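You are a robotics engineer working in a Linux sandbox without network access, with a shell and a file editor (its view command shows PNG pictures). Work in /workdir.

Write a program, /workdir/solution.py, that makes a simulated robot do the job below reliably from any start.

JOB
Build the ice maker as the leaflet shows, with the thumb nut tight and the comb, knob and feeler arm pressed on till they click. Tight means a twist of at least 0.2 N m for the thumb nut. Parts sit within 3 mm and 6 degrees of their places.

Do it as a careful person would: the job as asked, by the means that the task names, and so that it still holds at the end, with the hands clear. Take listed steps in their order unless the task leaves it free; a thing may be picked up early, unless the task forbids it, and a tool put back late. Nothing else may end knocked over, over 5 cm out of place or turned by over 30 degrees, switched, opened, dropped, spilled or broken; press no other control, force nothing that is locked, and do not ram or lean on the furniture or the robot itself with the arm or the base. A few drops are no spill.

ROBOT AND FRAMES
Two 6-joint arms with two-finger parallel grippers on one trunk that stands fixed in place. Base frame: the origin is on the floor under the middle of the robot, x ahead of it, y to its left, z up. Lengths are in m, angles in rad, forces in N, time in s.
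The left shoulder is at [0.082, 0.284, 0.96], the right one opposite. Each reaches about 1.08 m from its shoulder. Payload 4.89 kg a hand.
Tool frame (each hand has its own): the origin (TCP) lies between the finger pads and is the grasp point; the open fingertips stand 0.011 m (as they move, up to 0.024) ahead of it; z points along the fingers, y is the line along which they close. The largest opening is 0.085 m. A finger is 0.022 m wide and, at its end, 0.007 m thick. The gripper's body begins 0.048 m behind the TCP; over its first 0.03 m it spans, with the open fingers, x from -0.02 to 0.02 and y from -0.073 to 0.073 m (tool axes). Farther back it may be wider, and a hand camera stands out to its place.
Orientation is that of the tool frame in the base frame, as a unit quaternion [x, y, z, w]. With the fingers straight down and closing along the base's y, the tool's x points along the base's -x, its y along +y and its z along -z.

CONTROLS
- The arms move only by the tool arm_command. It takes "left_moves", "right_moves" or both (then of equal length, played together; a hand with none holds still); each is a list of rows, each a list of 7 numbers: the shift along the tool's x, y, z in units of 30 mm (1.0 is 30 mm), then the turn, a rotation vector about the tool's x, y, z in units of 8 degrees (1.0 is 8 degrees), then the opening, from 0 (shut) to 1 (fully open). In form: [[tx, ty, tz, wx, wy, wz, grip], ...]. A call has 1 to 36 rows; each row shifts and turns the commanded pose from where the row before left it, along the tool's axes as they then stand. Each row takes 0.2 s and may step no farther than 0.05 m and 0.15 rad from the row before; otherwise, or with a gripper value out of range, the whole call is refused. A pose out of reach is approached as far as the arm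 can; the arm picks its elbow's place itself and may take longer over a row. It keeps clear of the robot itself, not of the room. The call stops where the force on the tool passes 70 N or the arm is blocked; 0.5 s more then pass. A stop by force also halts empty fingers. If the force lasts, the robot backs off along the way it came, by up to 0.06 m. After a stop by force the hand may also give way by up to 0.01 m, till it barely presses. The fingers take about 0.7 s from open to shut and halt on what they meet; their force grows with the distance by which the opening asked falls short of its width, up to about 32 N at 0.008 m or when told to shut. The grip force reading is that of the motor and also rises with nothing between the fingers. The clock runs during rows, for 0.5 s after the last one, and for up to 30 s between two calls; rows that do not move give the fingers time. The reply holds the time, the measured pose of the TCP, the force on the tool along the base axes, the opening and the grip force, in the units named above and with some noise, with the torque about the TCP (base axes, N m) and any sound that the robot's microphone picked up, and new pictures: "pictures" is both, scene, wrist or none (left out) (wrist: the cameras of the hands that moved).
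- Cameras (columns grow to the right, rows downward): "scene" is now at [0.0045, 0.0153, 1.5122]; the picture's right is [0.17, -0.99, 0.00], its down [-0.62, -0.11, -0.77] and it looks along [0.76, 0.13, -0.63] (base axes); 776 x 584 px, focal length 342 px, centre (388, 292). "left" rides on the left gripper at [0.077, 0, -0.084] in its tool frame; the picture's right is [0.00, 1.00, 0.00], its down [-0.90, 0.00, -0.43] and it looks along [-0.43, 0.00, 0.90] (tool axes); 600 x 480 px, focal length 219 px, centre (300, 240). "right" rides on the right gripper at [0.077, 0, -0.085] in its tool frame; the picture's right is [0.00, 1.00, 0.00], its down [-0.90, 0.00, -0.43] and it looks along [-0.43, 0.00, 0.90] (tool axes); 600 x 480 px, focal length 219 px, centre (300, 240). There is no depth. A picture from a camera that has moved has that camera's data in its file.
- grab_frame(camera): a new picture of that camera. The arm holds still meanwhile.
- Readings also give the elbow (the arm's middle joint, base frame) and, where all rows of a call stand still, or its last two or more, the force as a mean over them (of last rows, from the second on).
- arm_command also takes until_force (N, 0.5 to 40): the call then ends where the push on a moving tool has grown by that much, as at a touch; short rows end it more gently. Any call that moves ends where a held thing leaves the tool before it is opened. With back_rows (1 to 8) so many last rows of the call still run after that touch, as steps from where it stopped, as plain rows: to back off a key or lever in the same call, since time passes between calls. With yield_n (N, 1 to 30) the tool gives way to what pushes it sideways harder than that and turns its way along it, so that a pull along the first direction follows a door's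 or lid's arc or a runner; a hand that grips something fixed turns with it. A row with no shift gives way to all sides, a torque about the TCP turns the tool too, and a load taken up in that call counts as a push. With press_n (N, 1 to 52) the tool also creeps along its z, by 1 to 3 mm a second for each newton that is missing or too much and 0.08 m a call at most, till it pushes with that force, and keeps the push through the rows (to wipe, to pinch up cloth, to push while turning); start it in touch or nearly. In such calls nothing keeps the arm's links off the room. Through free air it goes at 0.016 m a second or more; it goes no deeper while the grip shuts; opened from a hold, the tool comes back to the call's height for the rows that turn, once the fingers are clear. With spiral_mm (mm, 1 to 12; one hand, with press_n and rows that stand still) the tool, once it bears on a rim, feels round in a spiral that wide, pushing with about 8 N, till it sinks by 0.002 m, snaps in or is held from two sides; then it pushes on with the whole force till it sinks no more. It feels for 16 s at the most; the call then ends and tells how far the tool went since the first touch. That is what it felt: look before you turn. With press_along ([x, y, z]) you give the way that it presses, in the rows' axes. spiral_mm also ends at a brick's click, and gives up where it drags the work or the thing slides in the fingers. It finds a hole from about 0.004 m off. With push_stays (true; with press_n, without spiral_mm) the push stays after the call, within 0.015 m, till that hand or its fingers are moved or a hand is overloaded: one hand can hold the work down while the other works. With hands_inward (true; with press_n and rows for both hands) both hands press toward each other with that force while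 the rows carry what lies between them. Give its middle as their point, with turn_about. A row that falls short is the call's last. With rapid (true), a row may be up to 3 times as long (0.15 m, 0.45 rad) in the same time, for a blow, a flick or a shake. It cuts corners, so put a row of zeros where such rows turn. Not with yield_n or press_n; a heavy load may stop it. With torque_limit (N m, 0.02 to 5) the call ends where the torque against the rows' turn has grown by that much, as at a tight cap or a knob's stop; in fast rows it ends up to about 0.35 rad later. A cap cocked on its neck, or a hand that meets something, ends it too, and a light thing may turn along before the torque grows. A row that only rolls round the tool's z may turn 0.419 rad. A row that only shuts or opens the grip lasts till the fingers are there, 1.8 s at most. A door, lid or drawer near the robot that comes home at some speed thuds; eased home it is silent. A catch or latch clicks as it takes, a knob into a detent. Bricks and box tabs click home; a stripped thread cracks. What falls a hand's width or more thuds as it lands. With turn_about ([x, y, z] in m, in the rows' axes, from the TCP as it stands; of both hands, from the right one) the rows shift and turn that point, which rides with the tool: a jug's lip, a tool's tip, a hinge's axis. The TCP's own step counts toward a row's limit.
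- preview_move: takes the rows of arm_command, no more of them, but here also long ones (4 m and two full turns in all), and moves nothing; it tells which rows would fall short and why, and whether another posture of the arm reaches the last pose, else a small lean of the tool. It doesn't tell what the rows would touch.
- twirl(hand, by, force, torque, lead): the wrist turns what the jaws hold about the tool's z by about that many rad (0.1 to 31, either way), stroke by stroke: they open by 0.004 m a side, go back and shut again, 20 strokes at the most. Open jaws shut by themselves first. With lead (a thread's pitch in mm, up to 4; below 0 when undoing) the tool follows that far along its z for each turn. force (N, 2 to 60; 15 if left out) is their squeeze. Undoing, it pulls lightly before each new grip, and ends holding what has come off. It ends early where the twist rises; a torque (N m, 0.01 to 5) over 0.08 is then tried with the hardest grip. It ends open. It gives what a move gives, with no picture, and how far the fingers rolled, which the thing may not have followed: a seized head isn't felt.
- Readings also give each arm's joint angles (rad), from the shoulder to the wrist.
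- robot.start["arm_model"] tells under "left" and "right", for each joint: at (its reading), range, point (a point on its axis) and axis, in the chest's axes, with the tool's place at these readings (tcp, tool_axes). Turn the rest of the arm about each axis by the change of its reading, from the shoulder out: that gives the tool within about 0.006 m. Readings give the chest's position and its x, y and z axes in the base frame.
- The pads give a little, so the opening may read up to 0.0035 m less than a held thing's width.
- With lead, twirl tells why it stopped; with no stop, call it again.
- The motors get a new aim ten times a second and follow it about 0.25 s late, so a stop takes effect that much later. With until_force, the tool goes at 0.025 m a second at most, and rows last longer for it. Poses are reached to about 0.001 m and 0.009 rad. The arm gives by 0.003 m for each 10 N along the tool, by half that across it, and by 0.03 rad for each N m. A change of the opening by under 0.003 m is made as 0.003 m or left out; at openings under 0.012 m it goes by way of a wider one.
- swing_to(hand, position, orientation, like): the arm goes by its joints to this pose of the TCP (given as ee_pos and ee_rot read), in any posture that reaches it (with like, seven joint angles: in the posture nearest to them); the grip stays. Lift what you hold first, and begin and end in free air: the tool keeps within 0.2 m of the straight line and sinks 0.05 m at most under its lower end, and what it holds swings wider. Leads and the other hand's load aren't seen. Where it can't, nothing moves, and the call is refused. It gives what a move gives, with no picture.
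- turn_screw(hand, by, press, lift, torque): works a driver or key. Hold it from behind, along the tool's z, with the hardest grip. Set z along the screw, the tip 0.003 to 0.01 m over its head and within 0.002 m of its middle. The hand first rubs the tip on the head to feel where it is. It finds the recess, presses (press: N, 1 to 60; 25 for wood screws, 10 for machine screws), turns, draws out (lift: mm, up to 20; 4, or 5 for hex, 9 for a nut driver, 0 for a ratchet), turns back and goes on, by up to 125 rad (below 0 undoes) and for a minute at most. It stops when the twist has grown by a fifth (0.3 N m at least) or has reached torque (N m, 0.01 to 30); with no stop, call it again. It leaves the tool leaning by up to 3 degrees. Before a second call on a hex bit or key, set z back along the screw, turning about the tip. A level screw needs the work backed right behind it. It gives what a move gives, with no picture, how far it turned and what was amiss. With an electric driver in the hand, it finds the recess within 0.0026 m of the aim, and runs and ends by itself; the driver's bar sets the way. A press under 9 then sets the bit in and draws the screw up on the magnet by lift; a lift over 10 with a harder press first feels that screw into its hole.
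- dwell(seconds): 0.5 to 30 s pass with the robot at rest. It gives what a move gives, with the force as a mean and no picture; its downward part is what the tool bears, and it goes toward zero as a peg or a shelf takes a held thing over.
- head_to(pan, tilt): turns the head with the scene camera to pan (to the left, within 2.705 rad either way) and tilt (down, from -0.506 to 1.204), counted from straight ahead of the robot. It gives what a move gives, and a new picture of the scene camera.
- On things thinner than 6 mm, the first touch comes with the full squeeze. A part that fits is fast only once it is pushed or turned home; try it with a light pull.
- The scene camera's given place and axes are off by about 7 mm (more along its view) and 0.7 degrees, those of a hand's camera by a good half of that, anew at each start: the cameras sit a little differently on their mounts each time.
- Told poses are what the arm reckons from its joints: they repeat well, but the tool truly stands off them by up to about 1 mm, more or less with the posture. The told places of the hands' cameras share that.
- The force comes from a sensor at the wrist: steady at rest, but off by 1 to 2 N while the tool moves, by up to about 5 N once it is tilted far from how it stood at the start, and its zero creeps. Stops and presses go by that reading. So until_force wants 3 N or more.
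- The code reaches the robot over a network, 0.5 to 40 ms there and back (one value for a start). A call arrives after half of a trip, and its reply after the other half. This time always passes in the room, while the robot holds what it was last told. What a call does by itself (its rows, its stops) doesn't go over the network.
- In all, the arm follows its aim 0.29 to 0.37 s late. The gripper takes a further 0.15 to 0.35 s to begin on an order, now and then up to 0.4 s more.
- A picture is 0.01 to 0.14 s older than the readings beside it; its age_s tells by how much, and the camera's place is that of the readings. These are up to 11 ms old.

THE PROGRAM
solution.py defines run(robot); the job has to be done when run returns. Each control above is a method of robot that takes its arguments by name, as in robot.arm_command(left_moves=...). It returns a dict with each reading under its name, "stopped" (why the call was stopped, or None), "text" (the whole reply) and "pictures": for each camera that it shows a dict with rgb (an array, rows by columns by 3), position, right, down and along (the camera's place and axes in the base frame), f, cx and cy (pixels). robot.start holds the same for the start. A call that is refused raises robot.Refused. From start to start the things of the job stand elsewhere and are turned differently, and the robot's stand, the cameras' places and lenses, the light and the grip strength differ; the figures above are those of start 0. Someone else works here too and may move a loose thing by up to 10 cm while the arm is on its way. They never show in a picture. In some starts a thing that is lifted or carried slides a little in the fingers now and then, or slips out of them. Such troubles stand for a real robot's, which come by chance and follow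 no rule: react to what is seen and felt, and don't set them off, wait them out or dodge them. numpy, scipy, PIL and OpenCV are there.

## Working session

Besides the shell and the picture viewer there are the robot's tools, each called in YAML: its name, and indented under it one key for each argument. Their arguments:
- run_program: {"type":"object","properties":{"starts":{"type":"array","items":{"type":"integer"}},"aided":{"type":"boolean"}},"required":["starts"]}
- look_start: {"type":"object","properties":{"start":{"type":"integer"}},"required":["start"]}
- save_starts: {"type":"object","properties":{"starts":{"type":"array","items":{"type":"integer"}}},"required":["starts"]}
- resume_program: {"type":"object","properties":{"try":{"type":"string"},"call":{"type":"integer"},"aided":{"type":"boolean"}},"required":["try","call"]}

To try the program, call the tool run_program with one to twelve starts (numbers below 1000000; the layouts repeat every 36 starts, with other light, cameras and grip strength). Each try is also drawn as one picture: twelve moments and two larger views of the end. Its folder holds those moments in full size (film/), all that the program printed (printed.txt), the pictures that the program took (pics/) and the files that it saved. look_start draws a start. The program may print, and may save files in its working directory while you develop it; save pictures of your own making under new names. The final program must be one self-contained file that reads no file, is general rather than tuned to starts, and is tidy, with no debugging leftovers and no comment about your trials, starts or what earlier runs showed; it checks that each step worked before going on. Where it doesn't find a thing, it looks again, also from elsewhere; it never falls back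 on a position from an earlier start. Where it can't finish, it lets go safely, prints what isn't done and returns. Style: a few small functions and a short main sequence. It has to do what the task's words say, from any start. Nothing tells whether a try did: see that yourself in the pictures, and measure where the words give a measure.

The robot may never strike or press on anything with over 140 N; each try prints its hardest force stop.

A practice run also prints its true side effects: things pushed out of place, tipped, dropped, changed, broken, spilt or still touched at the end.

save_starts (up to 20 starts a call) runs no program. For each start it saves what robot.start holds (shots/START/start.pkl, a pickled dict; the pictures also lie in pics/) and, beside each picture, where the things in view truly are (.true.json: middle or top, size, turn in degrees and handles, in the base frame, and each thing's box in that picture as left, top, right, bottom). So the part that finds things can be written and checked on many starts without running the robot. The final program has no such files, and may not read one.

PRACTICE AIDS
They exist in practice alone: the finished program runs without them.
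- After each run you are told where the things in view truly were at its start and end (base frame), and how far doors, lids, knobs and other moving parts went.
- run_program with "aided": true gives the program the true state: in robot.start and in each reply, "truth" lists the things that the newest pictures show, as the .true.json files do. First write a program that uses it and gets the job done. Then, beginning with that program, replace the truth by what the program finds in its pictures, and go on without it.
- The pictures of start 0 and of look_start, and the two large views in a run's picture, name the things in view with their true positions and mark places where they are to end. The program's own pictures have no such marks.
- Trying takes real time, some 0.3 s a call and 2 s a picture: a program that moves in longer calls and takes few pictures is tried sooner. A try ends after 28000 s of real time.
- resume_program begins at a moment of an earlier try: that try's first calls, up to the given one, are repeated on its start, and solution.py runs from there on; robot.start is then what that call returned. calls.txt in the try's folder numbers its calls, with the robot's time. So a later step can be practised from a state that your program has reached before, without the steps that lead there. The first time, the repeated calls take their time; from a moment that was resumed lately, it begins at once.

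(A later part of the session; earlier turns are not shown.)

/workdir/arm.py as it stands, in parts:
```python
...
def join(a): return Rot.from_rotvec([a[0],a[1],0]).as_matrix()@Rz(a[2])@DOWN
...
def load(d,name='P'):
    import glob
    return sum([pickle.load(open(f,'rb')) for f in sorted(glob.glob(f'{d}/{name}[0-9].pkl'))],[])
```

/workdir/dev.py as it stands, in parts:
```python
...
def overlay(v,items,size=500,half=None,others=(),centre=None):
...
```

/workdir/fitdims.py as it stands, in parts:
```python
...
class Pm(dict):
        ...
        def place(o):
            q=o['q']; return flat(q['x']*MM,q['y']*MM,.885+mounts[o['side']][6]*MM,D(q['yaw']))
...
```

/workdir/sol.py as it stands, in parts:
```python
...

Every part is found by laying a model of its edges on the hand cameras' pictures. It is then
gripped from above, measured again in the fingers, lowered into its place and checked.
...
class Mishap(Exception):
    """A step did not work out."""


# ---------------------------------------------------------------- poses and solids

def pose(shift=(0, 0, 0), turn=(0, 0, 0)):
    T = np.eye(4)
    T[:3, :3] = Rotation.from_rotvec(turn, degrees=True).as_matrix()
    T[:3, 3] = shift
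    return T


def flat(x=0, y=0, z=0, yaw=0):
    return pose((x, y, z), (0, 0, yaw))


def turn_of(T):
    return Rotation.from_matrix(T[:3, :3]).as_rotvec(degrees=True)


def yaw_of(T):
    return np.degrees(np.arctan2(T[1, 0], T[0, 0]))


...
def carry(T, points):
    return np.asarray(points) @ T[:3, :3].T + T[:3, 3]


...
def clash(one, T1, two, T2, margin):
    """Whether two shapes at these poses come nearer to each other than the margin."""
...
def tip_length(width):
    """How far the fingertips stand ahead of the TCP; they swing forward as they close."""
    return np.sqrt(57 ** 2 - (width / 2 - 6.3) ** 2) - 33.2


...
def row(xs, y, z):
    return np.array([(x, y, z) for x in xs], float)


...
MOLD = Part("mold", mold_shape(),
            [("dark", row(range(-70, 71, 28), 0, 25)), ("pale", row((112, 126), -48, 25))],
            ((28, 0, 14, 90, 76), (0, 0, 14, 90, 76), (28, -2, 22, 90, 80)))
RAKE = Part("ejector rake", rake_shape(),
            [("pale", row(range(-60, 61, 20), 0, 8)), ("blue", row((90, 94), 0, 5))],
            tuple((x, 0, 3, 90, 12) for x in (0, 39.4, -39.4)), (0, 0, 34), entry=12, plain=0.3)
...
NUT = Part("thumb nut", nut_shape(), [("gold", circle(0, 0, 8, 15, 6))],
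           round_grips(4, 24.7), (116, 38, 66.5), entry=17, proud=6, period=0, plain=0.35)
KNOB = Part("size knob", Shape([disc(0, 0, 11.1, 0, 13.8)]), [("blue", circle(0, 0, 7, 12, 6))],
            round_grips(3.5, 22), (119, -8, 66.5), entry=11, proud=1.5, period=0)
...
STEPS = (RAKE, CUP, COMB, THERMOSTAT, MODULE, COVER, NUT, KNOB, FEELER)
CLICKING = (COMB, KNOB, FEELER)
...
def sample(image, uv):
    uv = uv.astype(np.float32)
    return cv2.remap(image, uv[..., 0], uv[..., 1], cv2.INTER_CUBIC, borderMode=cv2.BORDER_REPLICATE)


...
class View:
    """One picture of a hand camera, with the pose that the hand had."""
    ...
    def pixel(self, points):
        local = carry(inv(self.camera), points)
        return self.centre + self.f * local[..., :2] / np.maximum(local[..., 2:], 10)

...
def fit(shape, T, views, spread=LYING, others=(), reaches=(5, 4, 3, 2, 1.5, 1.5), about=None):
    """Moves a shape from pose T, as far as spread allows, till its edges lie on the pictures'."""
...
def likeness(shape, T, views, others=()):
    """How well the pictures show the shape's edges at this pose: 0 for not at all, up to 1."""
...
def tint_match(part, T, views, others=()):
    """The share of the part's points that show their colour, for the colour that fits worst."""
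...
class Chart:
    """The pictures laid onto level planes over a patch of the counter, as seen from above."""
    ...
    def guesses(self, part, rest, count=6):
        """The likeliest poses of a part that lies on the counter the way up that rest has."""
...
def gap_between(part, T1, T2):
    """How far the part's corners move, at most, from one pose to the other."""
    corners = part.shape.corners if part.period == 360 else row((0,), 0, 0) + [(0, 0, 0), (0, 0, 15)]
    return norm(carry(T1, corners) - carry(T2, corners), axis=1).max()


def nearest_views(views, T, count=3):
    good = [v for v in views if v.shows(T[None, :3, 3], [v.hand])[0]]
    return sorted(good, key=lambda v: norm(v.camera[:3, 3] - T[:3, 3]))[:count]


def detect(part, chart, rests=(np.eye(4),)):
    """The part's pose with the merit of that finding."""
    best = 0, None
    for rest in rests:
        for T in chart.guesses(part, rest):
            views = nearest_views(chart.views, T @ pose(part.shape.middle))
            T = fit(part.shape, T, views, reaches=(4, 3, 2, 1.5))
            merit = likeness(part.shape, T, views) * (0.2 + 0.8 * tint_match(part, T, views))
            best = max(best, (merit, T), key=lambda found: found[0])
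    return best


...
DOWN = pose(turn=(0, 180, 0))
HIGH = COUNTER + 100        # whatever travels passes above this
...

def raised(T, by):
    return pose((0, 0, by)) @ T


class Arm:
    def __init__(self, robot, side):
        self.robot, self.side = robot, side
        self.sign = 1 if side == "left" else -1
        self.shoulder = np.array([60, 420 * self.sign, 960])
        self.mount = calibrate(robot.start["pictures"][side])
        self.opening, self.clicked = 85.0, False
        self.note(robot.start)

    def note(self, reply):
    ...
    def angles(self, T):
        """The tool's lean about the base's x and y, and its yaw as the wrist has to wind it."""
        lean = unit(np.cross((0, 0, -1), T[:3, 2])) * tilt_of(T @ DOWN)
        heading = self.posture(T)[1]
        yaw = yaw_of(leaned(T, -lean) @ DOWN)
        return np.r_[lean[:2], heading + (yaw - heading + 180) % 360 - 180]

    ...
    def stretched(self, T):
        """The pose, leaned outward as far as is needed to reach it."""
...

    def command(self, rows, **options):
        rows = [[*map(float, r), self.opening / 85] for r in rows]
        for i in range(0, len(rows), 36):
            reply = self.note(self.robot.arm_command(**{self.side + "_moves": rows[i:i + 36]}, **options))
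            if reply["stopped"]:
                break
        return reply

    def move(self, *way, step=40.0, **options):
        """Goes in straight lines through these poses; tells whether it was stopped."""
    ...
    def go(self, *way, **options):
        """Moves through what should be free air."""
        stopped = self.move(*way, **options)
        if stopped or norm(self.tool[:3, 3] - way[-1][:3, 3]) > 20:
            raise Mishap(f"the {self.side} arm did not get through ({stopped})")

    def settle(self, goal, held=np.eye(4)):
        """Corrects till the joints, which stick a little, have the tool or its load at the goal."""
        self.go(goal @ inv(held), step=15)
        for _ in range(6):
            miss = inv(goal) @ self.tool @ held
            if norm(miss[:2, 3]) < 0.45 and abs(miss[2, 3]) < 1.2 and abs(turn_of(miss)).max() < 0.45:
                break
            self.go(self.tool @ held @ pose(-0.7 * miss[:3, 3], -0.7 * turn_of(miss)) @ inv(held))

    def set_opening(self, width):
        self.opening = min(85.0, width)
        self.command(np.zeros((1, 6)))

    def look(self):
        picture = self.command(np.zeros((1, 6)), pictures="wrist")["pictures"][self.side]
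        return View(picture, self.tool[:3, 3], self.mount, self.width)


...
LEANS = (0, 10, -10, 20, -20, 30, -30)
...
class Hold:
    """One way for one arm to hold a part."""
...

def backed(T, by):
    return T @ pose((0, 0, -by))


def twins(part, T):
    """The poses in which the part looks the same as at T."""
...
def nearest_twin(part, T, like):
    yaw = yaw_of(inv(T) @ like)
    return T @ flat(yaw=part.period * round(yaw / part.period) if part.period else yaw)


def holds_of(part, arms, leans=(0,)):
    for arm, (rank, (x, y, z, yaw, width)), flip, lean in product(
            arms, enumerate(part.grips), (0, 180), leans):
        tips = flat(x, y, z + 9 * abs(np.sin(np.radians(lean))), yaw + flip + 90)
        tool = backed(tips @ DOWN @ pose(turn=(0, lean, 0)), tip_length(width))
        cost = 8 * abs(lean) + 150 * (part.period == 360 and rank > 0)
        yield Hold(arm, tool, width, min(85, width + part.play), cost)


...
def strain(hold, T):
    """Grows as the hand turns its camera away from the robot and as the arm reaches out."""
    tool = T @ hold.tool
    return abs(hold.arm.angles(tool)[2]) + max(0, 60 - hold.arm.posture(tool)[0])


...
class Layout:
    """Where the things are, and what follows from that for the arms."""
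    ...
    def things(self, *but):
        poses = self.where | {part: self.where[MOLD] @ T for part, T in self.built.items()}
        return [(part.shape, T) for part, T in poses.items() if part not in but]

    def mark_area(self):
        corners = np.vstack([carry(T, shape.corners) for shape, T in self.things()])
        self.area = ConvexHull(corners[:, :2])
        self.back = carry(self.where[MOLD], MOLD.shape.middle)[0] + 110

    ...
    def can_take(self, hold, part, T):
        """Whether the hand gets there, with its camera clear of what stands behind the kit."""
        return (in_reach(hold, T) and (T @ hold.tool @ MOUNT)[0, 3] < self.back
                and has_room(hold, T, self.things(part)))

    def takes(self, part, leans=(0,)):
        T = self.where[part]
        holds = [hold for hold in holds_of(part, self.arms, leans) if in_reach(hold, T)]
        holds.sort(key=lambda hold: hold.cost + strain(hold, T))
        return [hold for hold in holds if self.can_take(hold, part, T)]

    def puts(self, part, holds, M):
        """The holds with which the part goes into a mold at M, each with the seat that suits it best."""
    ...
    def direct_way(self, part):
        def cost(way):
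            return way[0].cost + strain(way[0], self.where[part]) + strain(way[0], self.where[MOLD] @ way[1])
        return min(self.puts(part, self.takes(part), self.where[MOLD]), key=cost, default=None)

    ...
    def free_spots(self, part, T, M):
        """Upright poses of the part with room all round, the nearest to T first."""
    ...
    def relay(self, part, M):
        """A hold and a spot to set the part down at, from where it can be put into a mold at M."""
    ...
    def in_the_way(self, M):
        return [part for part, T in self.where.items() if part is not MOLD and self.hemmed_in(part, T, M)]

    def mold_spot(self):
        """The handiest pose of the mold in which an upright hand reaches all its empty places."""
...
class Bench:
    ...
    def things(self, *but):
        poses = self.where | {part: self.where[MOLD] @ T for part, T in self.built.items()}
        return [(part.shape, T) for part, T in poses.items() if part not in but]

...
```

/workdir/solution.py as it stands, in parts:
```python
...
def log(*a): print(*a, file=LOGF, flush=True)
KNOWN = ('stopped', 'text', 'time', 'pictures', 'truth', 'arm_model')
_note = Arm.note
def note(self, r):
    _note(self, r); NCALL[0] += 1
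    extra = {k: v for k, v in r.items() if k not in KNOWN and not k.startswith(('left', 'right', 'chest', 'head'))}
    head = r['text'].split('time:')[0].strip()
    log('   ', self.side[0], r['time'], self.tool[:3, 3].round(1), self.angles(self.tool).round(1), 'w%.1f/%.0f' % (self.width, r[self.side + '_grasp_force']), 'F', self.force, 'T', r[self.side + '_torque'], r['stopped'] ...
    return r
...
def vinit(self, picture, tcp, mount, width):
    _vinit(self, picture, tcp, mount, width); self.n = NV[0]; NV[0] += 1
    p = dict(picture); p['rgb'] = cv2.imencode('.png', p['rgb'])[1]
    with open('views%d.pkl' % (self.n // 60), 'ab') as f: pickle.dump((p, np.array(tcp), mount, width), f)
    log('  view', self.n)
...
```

```bash
cd /workdir && python - <<'E'
def sub(fn,a,b):
    s=open(fn).read(); assert s.count(a)==1,(fn,a,s.count(a)); open(fn,'w').write(s.replace(a,b))
f='src/e_arm.py'
sub(f,'''        self.opening, self.clicked = 85.0, False
''','''        self.opening, self.clicked = 85.0, False
        self.load, self.held = None, np.eye(4)      # the part in the fingers and its pose in them
''')
sub(f,'''def raised(T, by):
    return pose((0, 0, by)) @ T
''','''def raised(T, by):
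    return pose((0, 0, by)) @ T


def backed(T, by):
    return T @ pose((0, 0, -by))
''')
sub(f,'''    def command(self, rows''','''    def lifted(self, T):
        """The pose drawn back till the hand and its load pass over all that is on the counter."""
        ends = np.vstack([(0, 0, 24), *(carry(self.held, self.load.shape.corners) if self.load else ())])
        for _ in range(2):
            T = self.stretched(backed(T, max(0, HIGH - carry(T, ends)[:, 2].min())))
        return T

    def way_up(self):
        top = self.lifted(self.tool)
        return backed(self.tool, min(25, top[2, 3] - self.tool[2, 3])), top

    def command(self, rows''')
sub(f,'''    def settle(self, goal, held=np.eye(4)):
        """Corrects till the joints, which stick a little, have the tool or its load at the goal."""
        self.go(goal @ inv(held), step=15)
''','''    def settle(self, goal):
        """Corrects till the joints, which stick a little, have the tool or its load at the goal."""
        held = self.held
        self.go(goal @ inv(held), step=15)
''')
sub(f,'''    def set_opening(self, width):''','''    def lower(self, goal, clear):
        """Lets the tool or its load down till it bears; tells how far above the goal that is."""
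        self.settle(raised(goal, clear))
        self.move(raised(goal, -3) @ inv(self.held), step=1.5, until_force=6)
        return (self.tool @ self.held - goal)[2, 3]

    def let_go(self, play):
        self.load, self.held = None, np.eye(4)
        self.set_opening(self.width + play)
        self.go(*self.way_up(), step=15)

    def set_opening(self, width):''')
f='src/f_plan.py'
sub(f,'''def backed(T, by):
    return T @ pose((0, 0, -by))


''','')
sub(f,'''def holds_of(part, arms, leans=(0,)):''','''def holds_of(part, arms, leans=(0,), grips=None):''')
sub(f,'enumerate(part.grips)','enumerate(grips or part.grips)')
f='src/d_search.py'
s=open(f).read(); s=s[:s.index('def detect(')]+'''def merit_of(part, T, views, others=()):
    return likeness(part.shape, T, views, others) * (0.2 + 0.8 * tint_match(part, T, views, others))


def detect(part, chart, others=(), rests=(np.eye(4),)):
    """The part's likeliest pose, clear of the other things, with the merit of that finding."""
    found = [(0, None)]
    for rest in rests:
        for T in chart.guesses(part, rest):
            views = nearest_views(chart.views, T @ pose(part.shape.middle))
            T = fit(part.shape, T, views, reaches=(4, 3, 2, 1.5))
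            if not any(clash(part.shape, T, *other, -2) for other in others):
                found.append((merit_of(part, T, views), T))
    return max(found, key=lambda finding: finding[0])
'''
open(f,'w').write(s)
sub('src/b_parts.py','row(range(-70, 71, 28), 0, 25)','row(range(-70, 71, 28), 18, 25)')
E
cat > src/g_bench.py <<'E'


# ---------------------------------------------------------------- the work

OUTLOOKS = (((820, 400, 0), (760, 270, 0), (830, 130, 0)),      # x, y and yaw of the left hand
            ((720, 500, 30), (830, 300, -40), (700, 90, 0)))
SNUG = (1, 0.2, 0.6, 0.3, 0.6, 0.3)     # how far a part may be off its grip, in the tool's axes
SLID = (4, 0.2, 4, 0.3, 6, 0.3)


class Bench(Layout):
    def travel(self, arm, goal):
        """Brings the hand over the goal; it turns well short of what stands behind the kit."""
        for other in self.arms:
            if other is not arm and other.tool[1, 3] * other.sign < 460:
                other.go(*other.way_up(), flat(520, 480 * other.sign, 1080) @ DOWN)
        way = [*arm.way_up(), arm.lifted(goal)]
        if abs(arm.angles(arm.tool)[2] - arm.angles(goal)[2]) > 20:
            way[2:2] = [pose((min(0, self.back - 110 - T[0, 3]), 0, 0)) @ T for T in way[1:]]
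        arm.go(*way)

    def survey(self):
        """Looks over the counter, from further places as long as something is missing."""
        self.where, views = {}, []
        missing = [part for part in (MOLD, *STEPS) if part not in self.built]
        missing.sort(key=lambda part: -len(part.shape.points))
        for outlooks in OUTLOOKS:
            for arm, (x, y, yaw) in product(self.arms, outlooks):
                self.travel(arm, arm.stretched(flat(x, y * arm.sign, 1075, yaw * arm.sign) @ DOWN))
                views.append(arm.look())
            chart = Chart(views, (520, -660), (1060, 700))
            for part in missing:
                merit, T = detect(part, chart, self.things() if MOLD in self.where else ())
                if merit > part.plain:
                    self.where[part] = T
            missing = [part for part in missing if part not in self.where]
            if not missing:
                break
        if MOLD in missing:
            raise Mishap("the mold is not to be seen")
        if self.area is None:
            self.mark_area()

    def sight(self, part, view, load=()):
        """Brings the pose of a thing on the counter up to date; it must not have moved far."""
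        before, others = self.where[part], [*self.things(part), *load]
        T = fit(part.shape, before, [view], others=others)
        found = [(merit_of(part, T, [view], others), T)]
        if found[0][0] < part.plain + 0.2:
            middle = carry(before, part.shape.middle)[:2]
            found.append(detect(part, Chart([view], middle - 210, middle + 210)))
        merit, T = max(found, key=lambda finding: finding[0])
        if merit < part.plain - 0.1:
            raise Mishap(f"the {part.name} is not where it was")
        self.where[part] = nearest_twin(part, T, before)
        if gap_between(part, before, self.where[part]) > 10:
            raise Moved(f"the {part.name} has been moved")

    def pick(self, part, hold):
        arm = hold.arm
        arm.opening = 85
        self.travel(arm, self.where[part] @ hold.tool)
        self.sight(part, arm.look())
        clear = part.shape.corners[:, 2].max() + 6 - carry(hold.tool, (0, 0, tip_length(hold.width)))[2]
        clear = min(clear, 35)
        arm.opening = hold.opening
        arm.go(backed(self.where[part] @ hold.tool, clear))
        self.sight(part, arm.look())
        T = flat(*self.where[part][:3, 3], yaw_of(self.where[part]))
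        arm.settle(backed(T @ hold.tool, clear))
        if arm.move(T @ hold.tool, step=3, until_force=5) and norm((T @ hold.tool - arm.tool)[:3, 3]) > 2:
            raise Mishap(f"the fingers met something on their way to the {part.name}")
        arm.set_opening(0)
        if abs(arm.width - hold.width) > 2:
            raise Mishap(f"the fingers did not close on the {part.name} as they should")
        off = inv(arm.tool) @ T @ hold.tool
        arm.load, arm.held = part, pose(off[:3, 3] * (1, 0, 1), turn_of(off) * (0, 1, 0)) @ inv(hold.tool)
        if part is not MOLD:
            del self.where[part]

    def measure(self, arm):
        """Finds how the load sits in the fingers; returns the picture and the load as seen in it."""
        view, shape = arm.look(), arm.load.shape
        about, T = backed(view.tool, -20), view.tool @ arm.held
        snug = fit(shape, T, [view], SNUG, self.things(), (3, 2, 1.5), about)
        starts = [about @ pose((x, 0, z), (0, tip, 0)) @ inv(about) @ T
                  for x, z, tip in product((0, -5, 5), (0, 5), (0, -10, 10))]
        slid = max((fit(shape, S, [view], SLID, self.things(), about=about) for S in starts),
                   key=lambda S: likeness(shape, S, [view], self.things()))
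        merits = [likeness(shape, S, [view], self.things()) for S in (snug, slid)]
        T = slid if merits[1] > merits[0] + 0.08 else snug
        arm.held = inv(view.tool) @ T
        return view, [(shape, T)]

    def set_down(self, arm, spot):
        part = arm.load
        self.travel(arm, spot @ inv(arm.held))
        self.measure(arm)
        arm.lower(spot, 6)
        self.where[part] = spot
        arm.let_go(part.play)

    def shift(self, part, M):
        hold, spot = self.relay(part, M)
        self.pick(part, hold)
        self.set_down(hold.arm, spot)

    def make_room(self):
        """Draws the mold into reach, if need be, and clears away what would be in its way."""
        M = self.mold_spot()
        for part in self.in_the_way(M):
            self.shift(part, M)
        if M is not self.where[MOLD]:
            holds = [hold for hold in self.takes(MOLD, LEANS) if self.can_take(hold, MOLD, M)]
            if not holds:
                raise Mishap("the mold is out of reach")
            arm = holds[0].arm
            self.pick(MOLD, holds[0])
            arm.go(raised(M, 0.5) @ inv(arm.held), step=8)
            self.where[MOLD] = arm.tool @ arm.held
            arm.let_go(MOLD.play)
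            self.sight(MOLD, arm.look())

    def insert(self, arm, seat):
        part = arm.load
        self.travel(arm, self.where[MOLD] @ seat @ inv(arm.held))
        self.sight(MOLD, *self.measure(arm))
        for _ in range(3):
            arm.go(raised(self.where[MOLD] @ seat, part.entry + 5) @ inv(arm.held), step=15)
            self.sight(MOLD, *self.measure(arm))
            if arm.lower(self.where[MOLD] @ seat, part.entry + 3) < part.proud + 2:
                return
        raise Mishap(f"the {part.name} does not go in")

    def put_in(self, part):
        if part not in self.where:
            raise Mishap(f"the {part.name} is not to be seen")
        self.make_room()
        if not self.direct_way(part):
            self.shift(part, self.where[MOLD])
        way = self.direct_way(part)
        if not way:
            raise Mishap(f"the {part.name} is not to hand")
        hold, seat = way
        self.pick(part, hold)
        hold.arm.clicked = False
        self.insert(hold.arm, seat)
        self.built[part] = seat
        hold.arm.let_go(part.play)
        self.inspect(hold.arm, part)

    def inspect(self, arm, part):
        """How far a part is off its place, as a shift and a turn."""
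        arm.set_opening(85)
        view = arm.look()
        self.sight(MOLD, view)
        goal = self.where[MOLD] @ self.built[part]
        T = fit(part.shape, goal, [view], (3, 3, 5, 5, 5, 5), self.things(part))
        return inv(goal) @ T, likeness(part.shape, T, [view], self.things(part))

    def reach_for(self, part, grips):
        """Brings a hand over a part that is on the mold; returns the arm and the tool's goal."""
        ways = self.puts(part, holds_of(part, self.arms, grips=grips), self.where[MOLD])
        if not ways:
            raise Mishap(f"the {part.name} is out of reach")
        hold, seat = min(ways, key=lambda way: strain(way[0], self.where[MOLD] @ way[1])
                         + norm((self.where[MOLD] @ way[1] - way[0].arm.tool)[:3, 3]))
        self.travel(hold.arm, self.where[MOLD] @ seat @ hold.tool)
        self.sight(MOLD, hold.arm.look())
        return hold.arm, self.where[MOLD] @ seat @ hold.tool

    def press(self, part):
        """Presses a part home with the shut fingertips."""
        arm, hover = self.reach_for(part, [(0, 0, part.shape.corners[:, 2].max() + 6, 0, 0)])
        arm.set_opening(0)
        arm.lower(raised(hover, -6), 8)
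        for force in (15, 25, 35, 50):
            if not arm.clicked:
                arm.command(np.zeros((8, 6)), press_n=force)
        arm.go(*arm.way_up(), step=15)
        if not arm.clicked:
            raise Mishap(f"the {part.name} has not clicked")

    def tighten(self, part):
        """Runs the nut down its stud till the twist tells that it is tight."""
        arm, grip = self.reach_for(part, [(0, 0, 4 + part.proud, 0, 24.7)])
        arm.set_opening(34)
        arm.settle(raised(grip, 15))
        arm.settle(grip)
        for _ in range(5):
            reply = arm.note(arm.robot.twirl(hand=arm.side, by=31, lead=0.8, torque=0.3))
            if reply["stopped"]:
                break
        arm.let_go(4)
        if "torque" not in str(reply["stopped"]):
            raise Mishap(f"the {part.name} does not get tight")

    def recover(self, trouble):
        """Sets down what the hands hold, and looks afresh where things are."""
        for arm in self.arms:
            part = arm.load
            if part not in (None, MOLD) and arm.width > 3:
                T = arm.tool @ arm.held
                spots = (S for S in self.free_spots(part, T, self.where[MOLD])
                         if self.can_take(Hold(arm, inv(arm.held), arm.width, arm.width + part.play, 0), part, S))
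                self.set_down(arm, next(spots))
            else:
                arm.let_go(8)
            arm.set_opening(85)
        if not isinstance(trouble, Moved):
            self.survey()

    def persist(self, step, *what, tries=4):
        for left in reversed(range(tries)):
            try:
                return step(*what)
            except Mishap as trouble:
                print(f"Trouble: {trouble}.")
                if not left:
                    raise
                self.recover(trouble)
E
cat > src/h_main.py <<'E'


def run(robot):
    bench = Bench([Arm(robot, side) for side in ("left", "right")])
    todo = list(STEPS)
    try:
        bench.survey()
        for part in STEPS:
            bench.persist(bench.put_in, part)
            if part in CLICKING:
                bench.persist(bench.press, part)
            if part is NUT:
                bench.persist(bench.tighten, part)
            todo.remove(part)
    except (Mishap, robot.Refused) as trouble:
        print(f"Gave up: {trouble}. Not done: {', '.join(part.name for part in todo)}.")
E
python - <<'E'
def sub(fn,a,b):
    s=open(fn).read(); assert s.count(a)==1,(fn,a,s.count(a)); open(fn,'w').write(s.replace(a,b))
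sub('/workdir/src/a_geometry.py','''    """A step did not work out."""
''','''    """A step did not work out."""


class Moved(Mishap):
    """A thing was found again in another place."""
''')
E
cat > src/hooks.py <<'E'


# ======================================================================= DEV HOOKS
import pickle, time, sys
np.set_printoptions(suppress=True, linewidth=220, precision=2)
LOGF = open('log.txt', 'w'); NV = [0]; NCALL = [-2]; LAST = [None]
def log(*a): print(*a, file=LOGF, flush=True)
def show(T): return None if T is None else np.r_[T[:3, 3], turn_of(T)].round(2)
KNOWN = ('stopped', 'text', 'time', 'pictures', 'truth', 'arm_model')
_note = Arm.note
def note(self, r):
    _note(self, r); NCALL[0] += 1; LAST[0] = r
    extra = {k: v for k, v in r.items() if k not in KNOWN and not k.startswith(('left', 'right', 'chest', 'head', 'stopped'))}
    log('    %d' % NCALL[0], self.side[0], r['time'], self.tool[:3, 3].round(1), self.angles(self.tool).round(1), 'w%.1f/%.0f' % (self.width, r[self.side + '_grasp_force']), 'F', self.force, 'T', r[self.side + '_torque'], (r["stopped"] or "")[:110], extra or "")
    return r
Arm.note = note
_vinit = View.__init__
def vinit(self, picture, tcp, mount, width):
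    _vinit(self, picture, tcp, mount, width); self.n = NV[0]; NV[0] += 1
    p = dict(picture); p['rgb'] = cv2.imencode('.png', p['rgb'])[1]; p['truth'] = (LAST[0] or {}).get('truth')
    with open('views%d.pkl' % (self.n // 60), 'ab') as f: pickle.dump((p, np.array(tcp), mount, width), f)
    log('  view', self.n)
View.__init__ = vinit
def spy(owner, name, before=None, after=None):
    fn = getattr(owner, name) if owner else globals()[name]
    def wrapped(*a, **k):
        if before: before(*a, **k)
        r = fn(*a, **k)
        if after: after(r, *a, **k)
        return r
    setattr(owner, name, wrapped) if owner else globals().__setitem__(name, wrapped)
def nm(a): return [x.name if isinstance(x, Part) else x.side if isinstance(x, Arm) else (x.arm.side, x.cost, show(x.tool)) if isinstance(x, Hold) else show(x) if isinstance(x, np.ndarray) else repr(x) for x in a]
for n_ in ('survey', 'put_in', 'pick', 'set_down', 'insert', 'press', 'tighten', 'recover', 'shift'):
    spy(Bench, n_, lambda self, *a, n_=n_, **k: log('==' + n_, NCALL[0], *nm(a)))
STATE = {}
def snap(self, *a, **k):
    STATE[NCALL[0]] = dict(where={p.name: T for p, T in self.where.items()}, built={p.name: T for p, T in self.built.items()}, area=None if self.area is None else self.area.points, back=self.back,
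                           arms=[(a.mount, a.opening, a.load and a.load.name, a.held) for a in self.arms])
    pickle.dump(STATE, open('state.pkl', 'wb'))
for n_ in ('put_in', 'press', 'tighten', 'recover', 'insert', 'survey'): spy(Bench, n_, snap)
spy(None, 'detect', after=lambda r, part, *a, **k: log(' detect', part.name, round(r[0], 2), show(r[1])))
B4 = [None, None]
def sight_after(r, self, part, view, load=()):
    T = self.where[part]; log(' sight', part.name, round(merit_of(part, T, [view], [*self.things(part), *load]), 2), 'd', show(inv(B4[0]) @ T), show(T))
spy(Bench, 'sight', lambda self, part, *a: B4.__setitem__(0, self.where[part]), sight_after)
def measure_after(r, self, arm):
    (shape, T), = r[1]; a = pose((0, 0, 20))
    log(' held', arm.load.name, round(likeness(shape, T, [r[0]], self.things()), 2), 'd', show(inv(a) @ arm.held @ inv(B4[1]) @ a), show(T))
    with open('held.pkl', 'ab') as f: pickle.dump((r[0].n, arm.load.name, B4[1], arm.held, [({p.shape: p.name for p in (MOLD, *STEPS)}[s], S) for s, S in self.things()]), f)
spy(Bench, 'measure', lambda self, arm: B4.__setitem__(1, arm.held), measure_after)
spy(Arm, 'lower', after=lambda r, self, goal, *a: log(' lowered', self.load and self.load.name, round(r, 2), show(inv(goal) @ self.tool @ self.held)))
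spy(Bench, 'inspect', after=lambda r, self, arm, part: log(' inspect', part.name, show(r[0]), round(r[1], 2)))
E
echo > empty.py; ./mk.sh dev empty.py; python -c "
import ast;ast.parse(open('/workdir/solution.py').read())"; python -m pyflakes sol.py 2>&1 | head
```

```text
python3.13: No module named pyflakes
```

run_program:
  starts: [0,2]
  aided: true

```text
start 0: the program ran to its end; ended at 639 s after 267 calls; force stops 0; side effects: none; picture: runs/012_start0/film.png
truly, at the start (base frame, m): ejector rake middle [0.716, 0.378, 0.9], turned 158.0 degrees; fill cup middle [0.636, 0.039, 0.908], turned 102.0 degrees; mold thermostat middle [0.841, 0.334, 0.893], turned 44.0 degrees; drive module middle [0.853, -0.094, 0.91], turned 21.0 degrees; head cover middle [0.782, -0.269, 0.905], turned -66.0 degrees; stripper comb middle [0.718, 0.553, 0.893], turned -129.0 degrees; thumb nut middle [0.659, -0.107, 0.893], turned 66.0 degrees; size knob middle [0.76, -0.059, 0.892], turned -51.0 degrees; feeler arm middle [0.663, 0.171, 0.894], turned -92.0 degrees
truly, at the end (base frame, m): ejector rake middle [0.787, 0.129, 0.934], turned -91.0 degrees; fill cup middle [0.789, 0.23, 0.928], turned -91.0 degrees; head cover middle [0.785, 0.019, 0.931], turned -91.0 degrees; stripper comb middle [0.761, 0.136, 0.922], turned -91.0 degrees; thumb nut middle [0.823, 0.018, 0.96], turned 52.0 degrees; size knob middle [0.777, 0.016, 0.96], turned -93.0 degrees; feeler arm middle [0.663, 0.171, 0.894], turned -92.0 degrees; ice mold middle [0.776, 0.121, 0.926], turned -91.0 degrees; leaflet middle [1.027, 0.103, 1.018], turned -95.0 degrees; bread roll middle [0.87, 0.56, 0.908]; snake plant middle [1.06, -0.25, 1.135], turned 90.0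 degrees
truly, parts that move: relay drawer slides from 0 (shut) to 110 (open) mm: 0 at the start, 0 to 0 on the way, 0 at the end; door switch drawer slides from 0 (shut) to 110 (open) mm: 0 at the start, 0 to 0 on the way, 0 at the end; union drawer slides from 0 (shut) to 110 (open) mm: 0 at the start, 0 to 0 on the way, 0 at the end; overload drawer slides from 0 (shut) to 110 (open) mm: -0 at the start, -0 to -0 on the way, -0 at the end; o-ring drawer slides from 0 (shut) to 110 (open) mm: 0 at the start, 0 to 0 on the way, 0 at the end
Trouble: the mold is not where it was.
Gave up: the mold is not to be seen. Not done: size knob, feeler arm.

start 2: the program ran to its end; ended at 288 s after 121 calls; force stops 0; side effects: none; picture: runs/012_start2/film.png
truly, at the start (base frame, m): ejector rake middle [0.702, 0.383, 0.9], turned 73.0 degrees; fill cup middle [0.837, 0.34, 0.908], turned -156.0 degrees; mold thermostat middle [0.847, 0.266, 0.893], turned 68.0 degrees; drive module middle [0.802, -0.127, 0.91], turned 71.0 degrees; head cover middle [0.833, -0.272, 0.905], turned -93.0 degrees; stripper comb middle [0.744, 0.253, 0.893], turned 8.0 degrees; thumb nut middle [0.885, -0.155, 0.893], turned -64.0 degrees; size knob middle [0.69, -0.039, 0.892], turned 54.0 degrees; feeler arm middle [0.688, 0.137, 0.894], turned 129.0 degrees; ice mold middle [0.824, 0.07, 0.926], turned -90.0 degrees
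truly, at the end (base frame, m): ejector rake middle [0.702, 0.383, 0.9], turned 73.0 degrees; fill cup middle [0.837, 0.34, 0.908], turned -156.0 degrees; mold thermostat middle [0.847, 0.266, 0.893], turned 68.0 degrees; drive module middle [0.801, -0.12, 0.91], turned 11.0 degrees; head cover middle [0.833, -0.272, 0.905], turned -93.0 degrees; stripper comb middle [0.744, 0.253, 0.893], turned 8.0 degrees; thumb nut middle [0.885, -0.155, 0.893], turned -64.0 degrees; size knob middle [0.69, -0.039, 0.892], turned 54.0 degrees; feeler arm middle [0.688, 0.137, 0.894], turned 129.0 degrees; bread roll middle [0.92, 0.51, 0.908]; bread roll middle [1.0, 0.39, 0.908]; ice mold middle [0.784, 0.051, 0.926], turned -90.0 degrees
truly, parts that move: sandwich press switch turns from -7 (shut) to 7 (open) degrees: -7 at the start, -7 to -7 on the way, -7 at the end; relay drawer slides from 0 (shut) to 110 (open) mm: 0 at the start, 0 to 0 on the way, 0 at the end; door switch drawer slides from 0 (shut) to 110 (open) mm: 0 at the start, 0 to 0 on the way, 0 at the end; union drawer slides from 0 (shut) to 110 (open) mm: 0 at the start, 0 to 0 on the way, 0 at the end; overload drawer slides from 0 (shut) to 110 (open) mm: -0 at the start, -0 to -0 on the way, -0 at the end
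Trouble: the ejector rake is not where it was.
Trouble: the ejector rake is not where it was.
Trouble: the ejector rake is not where it was.
Trouble: the ejector rake is not where it was.
Gave up: the ejector rake is not where it was. Not done: ejector rake, fill cup, stripper comb, thermostat, drive module, head cover, thumb nut, size knob, feeler arm.
```

```bash
cd /workdir && grep -v "^    [0-9-]" runs/012_start0/log.txt | grep -v "^  view" | cut -c1-200 | tail -62; echo; grep -v "^    [0-9-]" runs/012_start2/log.txt | cut -c1-200 | sed -n 20,62p
```

```text
 sight mold 0.42 d [ 0.08  0.17  0.37  0.02 -0.2   0.01] [787.77 134.87 885.76   0.1   -0.14 -90.94]
 lowered drive module -0.35 [ 0.57  0.12 -0.35  0.31 -0.3   0.29]
 sight mold 0.71 d [-0.06 -0.25 -0.16 -0.05  0.17 -0.04] [787.52 134.93 885.6    0.2    0.03 -90.98]
 inspect drive module [0.07 1.06 0.03 1.71 0.15 0.16] 0.73
==put_in 141 head cover
==pick 141 head cover ('right', 0, array([  -0.  ,   -0.  ,   42.91, -127.28,  127.28,    0.  ]))
 sight head cover 0.97 d [ 0.06 -0.47  0.93 -0.04  0.   -0.02] [ 781.63 -270.22  886.07    0.04   -0.16  -65.99]
 sight head cover 0.94 d [-0.    0.11 -0.09  0.04  0.02  0.08] [ 781.74 -270.17  885.98    0.09   -0.16  -65.91]
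==insert 154 right [116.   0.  26.   0.   0.   0.]
 held head cover 0.89 d [ 0.44  0.01  0.2  -0.06 -0.05  0.02] [784.46  18.37 984.49   0.07   0.1  -91.11]
 sight mold 0.6 d [-0.14  0.21 -0.72 -0.07  0.2   0.03] [787.74 135.07 884.87   0.3    0.24 -90.95]
 held head cover 0.87 d [-0.    0.    0.02 -0.05  0.02 -0.  ] [786.03  18.66 972.77   0.55  -0.16 -91.1 ]
 detect mold 0.14 [788.54 276.69 884.92  -0.04  -0.01 -93.81]
 sight mold 0.5 d [ 0.06  0.09  0.13 -0.1  -0.08  0.01] [787.83 135.01 885.     0.16   0.26 -90.94]
 lowered head cover 1.51 [ 0.15  0.11  1.51  0.05 -0.16 -0.11]
 detect mold 0.31 [787.98 129.78 884.46   0.56   0.01 -90.78]
 sight mold 0.47 d [ 0.08 -0.32  0.39  0.05 -0.06 -0.04] [787.51 134.94 885.39   0.15   0.17 -90.97]
 inspect head cover [ 0.34  0.26  1.57 -0.08 -0.43 -0.08] 0.89
==put_in 169 thumb nut
==pick 169 thumb nut ('left', 0, array([ -0.  ,   0.  ,  27.48,   0.  , 180.  ,  -0.  ]))
 sight thumb nut 0.86 d [-0.32 -0.87 -0.06  0.01  0.02  0.  ] [ 658.92 -107.34  884.82    0.02    0.01   -1.38]
 sight thumb nut 0.81 d [-0.23  0.21 -0.15  0.    0.04  0.  ] [ 658.69 -107.12  884.67    0.02    0.05   -1.38]
==insert 177 left [116.   38.   66.5   0.    0.   90. ]
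 held thumb nut 0.84 d [-0.1  -0.02 -0.02 -0.01  0.23  0.  ] [824.54  17.73 984.69  -0.06   0.28  -1.28]
 detect mold 0.26 [785.18 128.95 884.6   -0.22   0.32 -89.45]
 sight mold 0.46 d [ 0.48 -0.69 -1.07 -0.06 -0.13  0.12] [786.81 134.48 884.32  -0.     0.11 -90.86]
 held thumb nut 0.83 d [-0.01 -0.01  0.04 -0.01  0.21 -0.  ] [822.72  17.22 972.75  -0.06   0.5   -0.77]
 detect mold 0.29 [785.89 128.69 884.92  -0.12   0.29 -89.47]
 sight mold 0.49 d [-0.07  0.37  0.12 -0.02 -0.07 -0.01] [787.18 134.54 884.44  -0.07   0.08 -90.87]
 lowered thumb nut 6.28 [ 0.33  0.34  6.28 -0.1   0.12  0.18]
 detect mold 0.28 [785.24 128.61 884.88  -0.23  -0.16 -89.67]
 sight mold 0.49 d [ 0.14  0.11 -0.08  0.06  0.04  0.1 ] [787.29 134.4  884.36   0.01   0.07 -90.77]
 inspect thumb nut [-0.44  0.15  0.02 -0.18 -4.39  0.4 ] 0.34
==tighten 190 thumb nut
 detect mold 0.26 [785.   128.66 884.86  -0.49   0.21 -89.55]
 sight mold 0.49 d [-0.19 -0.29 -0.02 -0.02  0.05 -0.01] [787.   134.59 884.34   0.04   0.12 -90.79]
==put_in 202 size knob
==pick 202 size knob ('left', 0, array([ -0.  ,  -0.  ,  27.11, -68.88, 166.3 ,   0.  ]))
 sight size knob 0.85 d [-0.7  -0.55 -0.01  0.02 -0.02 -0.  ] [759.62 -60.11 884.82   0.    -0.03  11.38]
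 sight size knob 0.74 d [ 0.2   0.22 -0.2  -0.   -0.    0.  ] [759.77 -59.85 884.62  -0.    -0.03  11.38]
==insert 209 left [119.   -8.   66.5   0.    0.   60. ]
 held size knob 0.6 d [-1.34  0.01  1.68 -0.    7.77  0.  ] [777.53  15.09 983.47  -3.83   6.7  -30.48]
 detect mold 0.38 [787.27 134.44 884.42   0.2   -0.35 -91.22]
 sight mold 0.45 d [-0.    0.57 -0.37  0.02 -0.03 -0.51] [787.57 134.59 883.97   0.03   0.08 -91.3 ]
 held size knob 0.6 d [ 0.03  0.02 -0.02  0.01 -0.07 -0.  ] [777.23  15.7  966.22  -0.08   0.24 -31.51]
 detect mold 0.16 [788.8  139.8  884.72   0.06   0.09 -86.57]
 sight mold 0.45 d [-0.03  0.24 -0.23  0.12  0.21  0.02] [787.81 134.62 883.74   0.29   0.15 -91.28]
 lowered size knob 3.67 [ 0.26 -0.01  3.67 -0.32  0.16 -0.24]
 held size knob 0.59 d [ 0.02  0.01 -0.    0.01 -0.05 -0.  ] [776.53  15.19 965.66   0.23  -0.4  -31.1 ]
 detect mold 0.28 [787.69 134.4  884.02  -0.27   0.26 -91.09]
 sight mold 0.45 d [-0.04  0.12 -0.15  0.05  0.02  0.03] [787.93 134.65 883.59   0.35   0.12 -91.26]
 lowered size knob 3.78 [ 0.1   0.13  3.77 -0.26  0.06 -0.26]
 held size knob 0.6 d [-0.02  0.    0.02  0.01 -0.04 -0.  ] [776.6   15.35 964.94   0.69  -0.18 -31.12]
 detect mold 0.23 [787.32 137.3  883.96   0.24  -0.24 -91.1 ]
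 sight mold 0.47 d [ 0.08 -0.47  0.36  0.01 -0.13 -0.03] [787.46 134.59 883.95   0.25   0.   -91.28]
 lowered size knob 3.13 [ 0.54  0.42  3.13 -0.06  0.02 -0.24]
 detect mold 0.21 [790.36 134.57 884.01   0.52  -0.1  -92.96]
==recover 234 Mishap('the mold is not where it was')
==survey 240
 detect mold 0.27 [787.56 134.15 883.97  -0.16  -0.23 -91.2 ]
 detect feeler arm 0.81 [660.46 103.99 883.79  -0.06  -0.03 -91.68]
 detect mold 0.25 [787.47 134.12 883.95  -0.13  -0.08 -91.28]

==put_in 14 ejector rake
==shift 14 drive module [794.84  65.34 884.7   -0.38   0.37 -90.  ]
==pick 14 drive module ('right', 0, array([  0.  ,   0.  ,  48.09, 127.28, 127.28,  -0.  ]))
  view 8
 sight drive module 0.78 d [ 0.07 -0.06 -0.32 -0.07  0.02 -0.11] [ 802.9  -122.91  884.46   -0.16    0.     70.62]
  view 9
 sight drive module 0.79 d [ 0.06 -0.17  0.1  -0.04  0.02  0.02] [ 803.08 -122.91  884.56   -0.2    -0.01   70.64]
==set_down 21 right [ 804.42 -119.16  885.      0.      0.     10.74]
  view 10
 held drive module 0.8 d [-0.22 -0.01  0.27  0.01  0.35  0.04] [ 803.91 -118.82  984.19    0.4     0.37   10.8 ]
 lowered drive module -0.61 [ 0.77  0.01 -0.61  0.4   0.02  0.1 ]
==pick 29 mold ('left', 0, array([  28.  ,   -0.  ,   28.17, -180.  ,    0.  ,    0.  ]))
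  view 11
 sight mold 0.77 d [ 0.62  0.87  0.07  0.24 -0.35  0.03] [835.71  84.72 884.77  -0.46  -0.09 -89.97]
  view 12
 sight mold 0.8 d [-0.24  0.13 -0.52 -0.09 -0.15 -0.03] [835.85  84.96 884.24  -0.65  -0.14 -89.99]
  view 13
 sight mold 0.75 d [-0.12  0.26  2.18  0.01 -0.36  0.11] [795.81  65.11 884.36  -0.34  -0.1  -89.73]
==pick 45 ejector rake ('left', 0, array([ -0. ,   0. ,  26.8,   0. , 180. ,  -0. ]))
  view 14
 detect ejector rake 0.39 [701.39 380.84 885.37   0.02  -0.01  72.93]
 sight ejector rake 0.39 d [ 3.97 -0.71  0.28 -0.09  0.1   0.11] [701.39 380.84 885.37   0.02  -0.01  72.93]
  view 15
 detect ejector rake 0.08 [ 701.23  380.94  885.47   -0.03   -0.03 -106.97]
==recover 49 Mishap('the ejector rake is not where it was')
==survey 55
  view 16
  view 17
  view 18
  view 19
  view 20
  view 21
 detect mold 0.73 [795.18  65.79 884.86  -0.19   0.12 -89.77]
 detect ejector rake 0.58 [699.65 376.96 885.31   0.15  -0.04  72.86]
 detect stripper comb 0.81 [745.28 243.84 885.1    0.03   0.13   8.3 ]
 detect drive module 0.7 [ 805.09 -118.81  884.7     0.11   -0.11   10.83]
 detect head cover 0.89 [ 832.35 -271.92  885.54    0.02   -0.17  -93.21]
 detect feeler arm 0.7 [646.59 187.77 885.29  -0.11  -0.13 129.32]
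 detect fill cup 0.57 [ 843.07  343.2   884.71   -0.08    0.15 -156.28]
 detect thumb nut 0.79 [ 885.29 -154.52  884.86   -0.02    0.01   -6.16]
 detect thermostat 0.36 [846.68 266.45 884.39  -0.01  -0.05  73.13]
 detect size knob 0.88 [689.55 -39.37 884.82   0.02   0.03  -6.65]
==put_in 68 ejector rake
```

```bash
cd /workdir && cat >> dev.py <<'E'
PN={p.name:p for p in (MOLD,)+STEPS}
def state(run,call):
    S_=pickle.load(open(f'/workdir/runs/{run}/state.pkl','rb')); s=S_[max(k for k in S_ if k<=call)]
    L=Layout([]); L.where={PN[k]:T for k,T in s['where'].items()}; L.built={PN[k]:T for k,T in s['built'].items()}; return L
def helds(run):
    f=open(f'/workdir/runs/{run}/held.pkl','rb'); out=[]
    while True:
        try: n,name,b4,aft,th=pickle.load(f)
        except EOFError: return out
        out.append((n,PN[name],b4,aft,[(PN[k].shape,T) for k,T in th]))
def P6(*v): return pose(v[:3],v[3:])
E
cat sheet.py | head -20; cat > dbg.py <<'E'
from dev import *
V=views('012_start2'); T=P6(701.39,380.84,885.37,0.02,-0.01,72.93)
ims=[overlay(V[i],[(RAKE.shape,T)],640) for i in (14,15)]
for i in (14,15): print(likeness(RAKE.shape,T,[V[i]]),tint_match(RAKE,T,[V[i]]),[sample(V[i].rgb,V[i].pixel(carry(T,p))[None])[0].round() for c,p in RAKE.tints])
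V=views('012_start0'); H=[h for h in helds('012_start0') if h[1] is KNOB]
n,p,b4,aft,th=H[0]
ims+=[overlay(V[n],[(p.shape,V[n].tool@h)],640,half=40) for h in (b4,aft)]
cv2.imwrite('v/a.png',np.vstack([np.hstack(ims[:2]),np.hstack(ims[2:])]))
E
python dbg.py
```

```text
from lib import *
import sys
def crop(p,t,half,size=500):
    uv=proj(p,t); d=(np.array(t)-p['position'])@p['along']; h=half*p['f']/d; k=size/2/h
    M=np.array([[k,0,size/2-k*uv[0]],[0,k,size/2-k*uv[1]]])
    return cv2.warpAffine(p['rgb'][...,::-1],M,(size,size),flags=cv2.INTER_CUBIC)[::-1,::-1].copy()
def tile(ims,n):
    ims=list(ims)
    while len(ims)%n: ims.append(0*ims[0])
    return np.vstack([np.hstack(ims[i:i+n]) for i in range(0,len(ims),n)])
def gam(im,g=0.7): return (255*(im/255.)**g).astype(np.uint8)
if __name__=='__main__':
    P=pickle.load(open('runs/005_start0/P.pkl','rb'))
    T={n:t['centre'] for n,t in pickle.load(open('layouts.pkl','rb'))[0]['things'].items()}
    T.update(dict([('mold_end',[0.785,0.22,0.915]),('mold_mid',[0.785,0.13,0.915]),('mold_head',[0.77,0.02,0.92])]))
    H={'mold_end':.055,'mold_mid':.11,'mold_head':.08,'fill cup':.045,'feeler arm':.09,'ejector rake':.11,'stripper comb':.09,'mold thermostat':.02,'thumb nut':.022,'size knob':.022,'drive module':.045,'head cover':.075}
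    for n in T:
        ims=[]
        for i,p in enumerate(P):
            if p['name']==n:
0.3893838853037776 1.0 [array([[186., 196., 195.],
       [182., 191., 189.],
       [170., 177., 177.],
       [163., 170., 173.],
       [149., 157., 160.],
       [199., 208., 213.],
       [222., 235., 241.]], dtype=float32), array([[ 55.,  96., 168.],
       [111., 129., 166.]], dtype=float32)]
0.39547583674848535 0.0 [array([[195., 206., 207.],
       [181., 189., 192.],
       [154., 164., 166.],
       [138., 146., 151.],
       [152., 154., 151.],
       [125., 125., 118.],
       [146., 147., 137.]], dtype=float32), array([[153., 155., 146.],
       [223., 236., 240.]], dtype=float32)]
```

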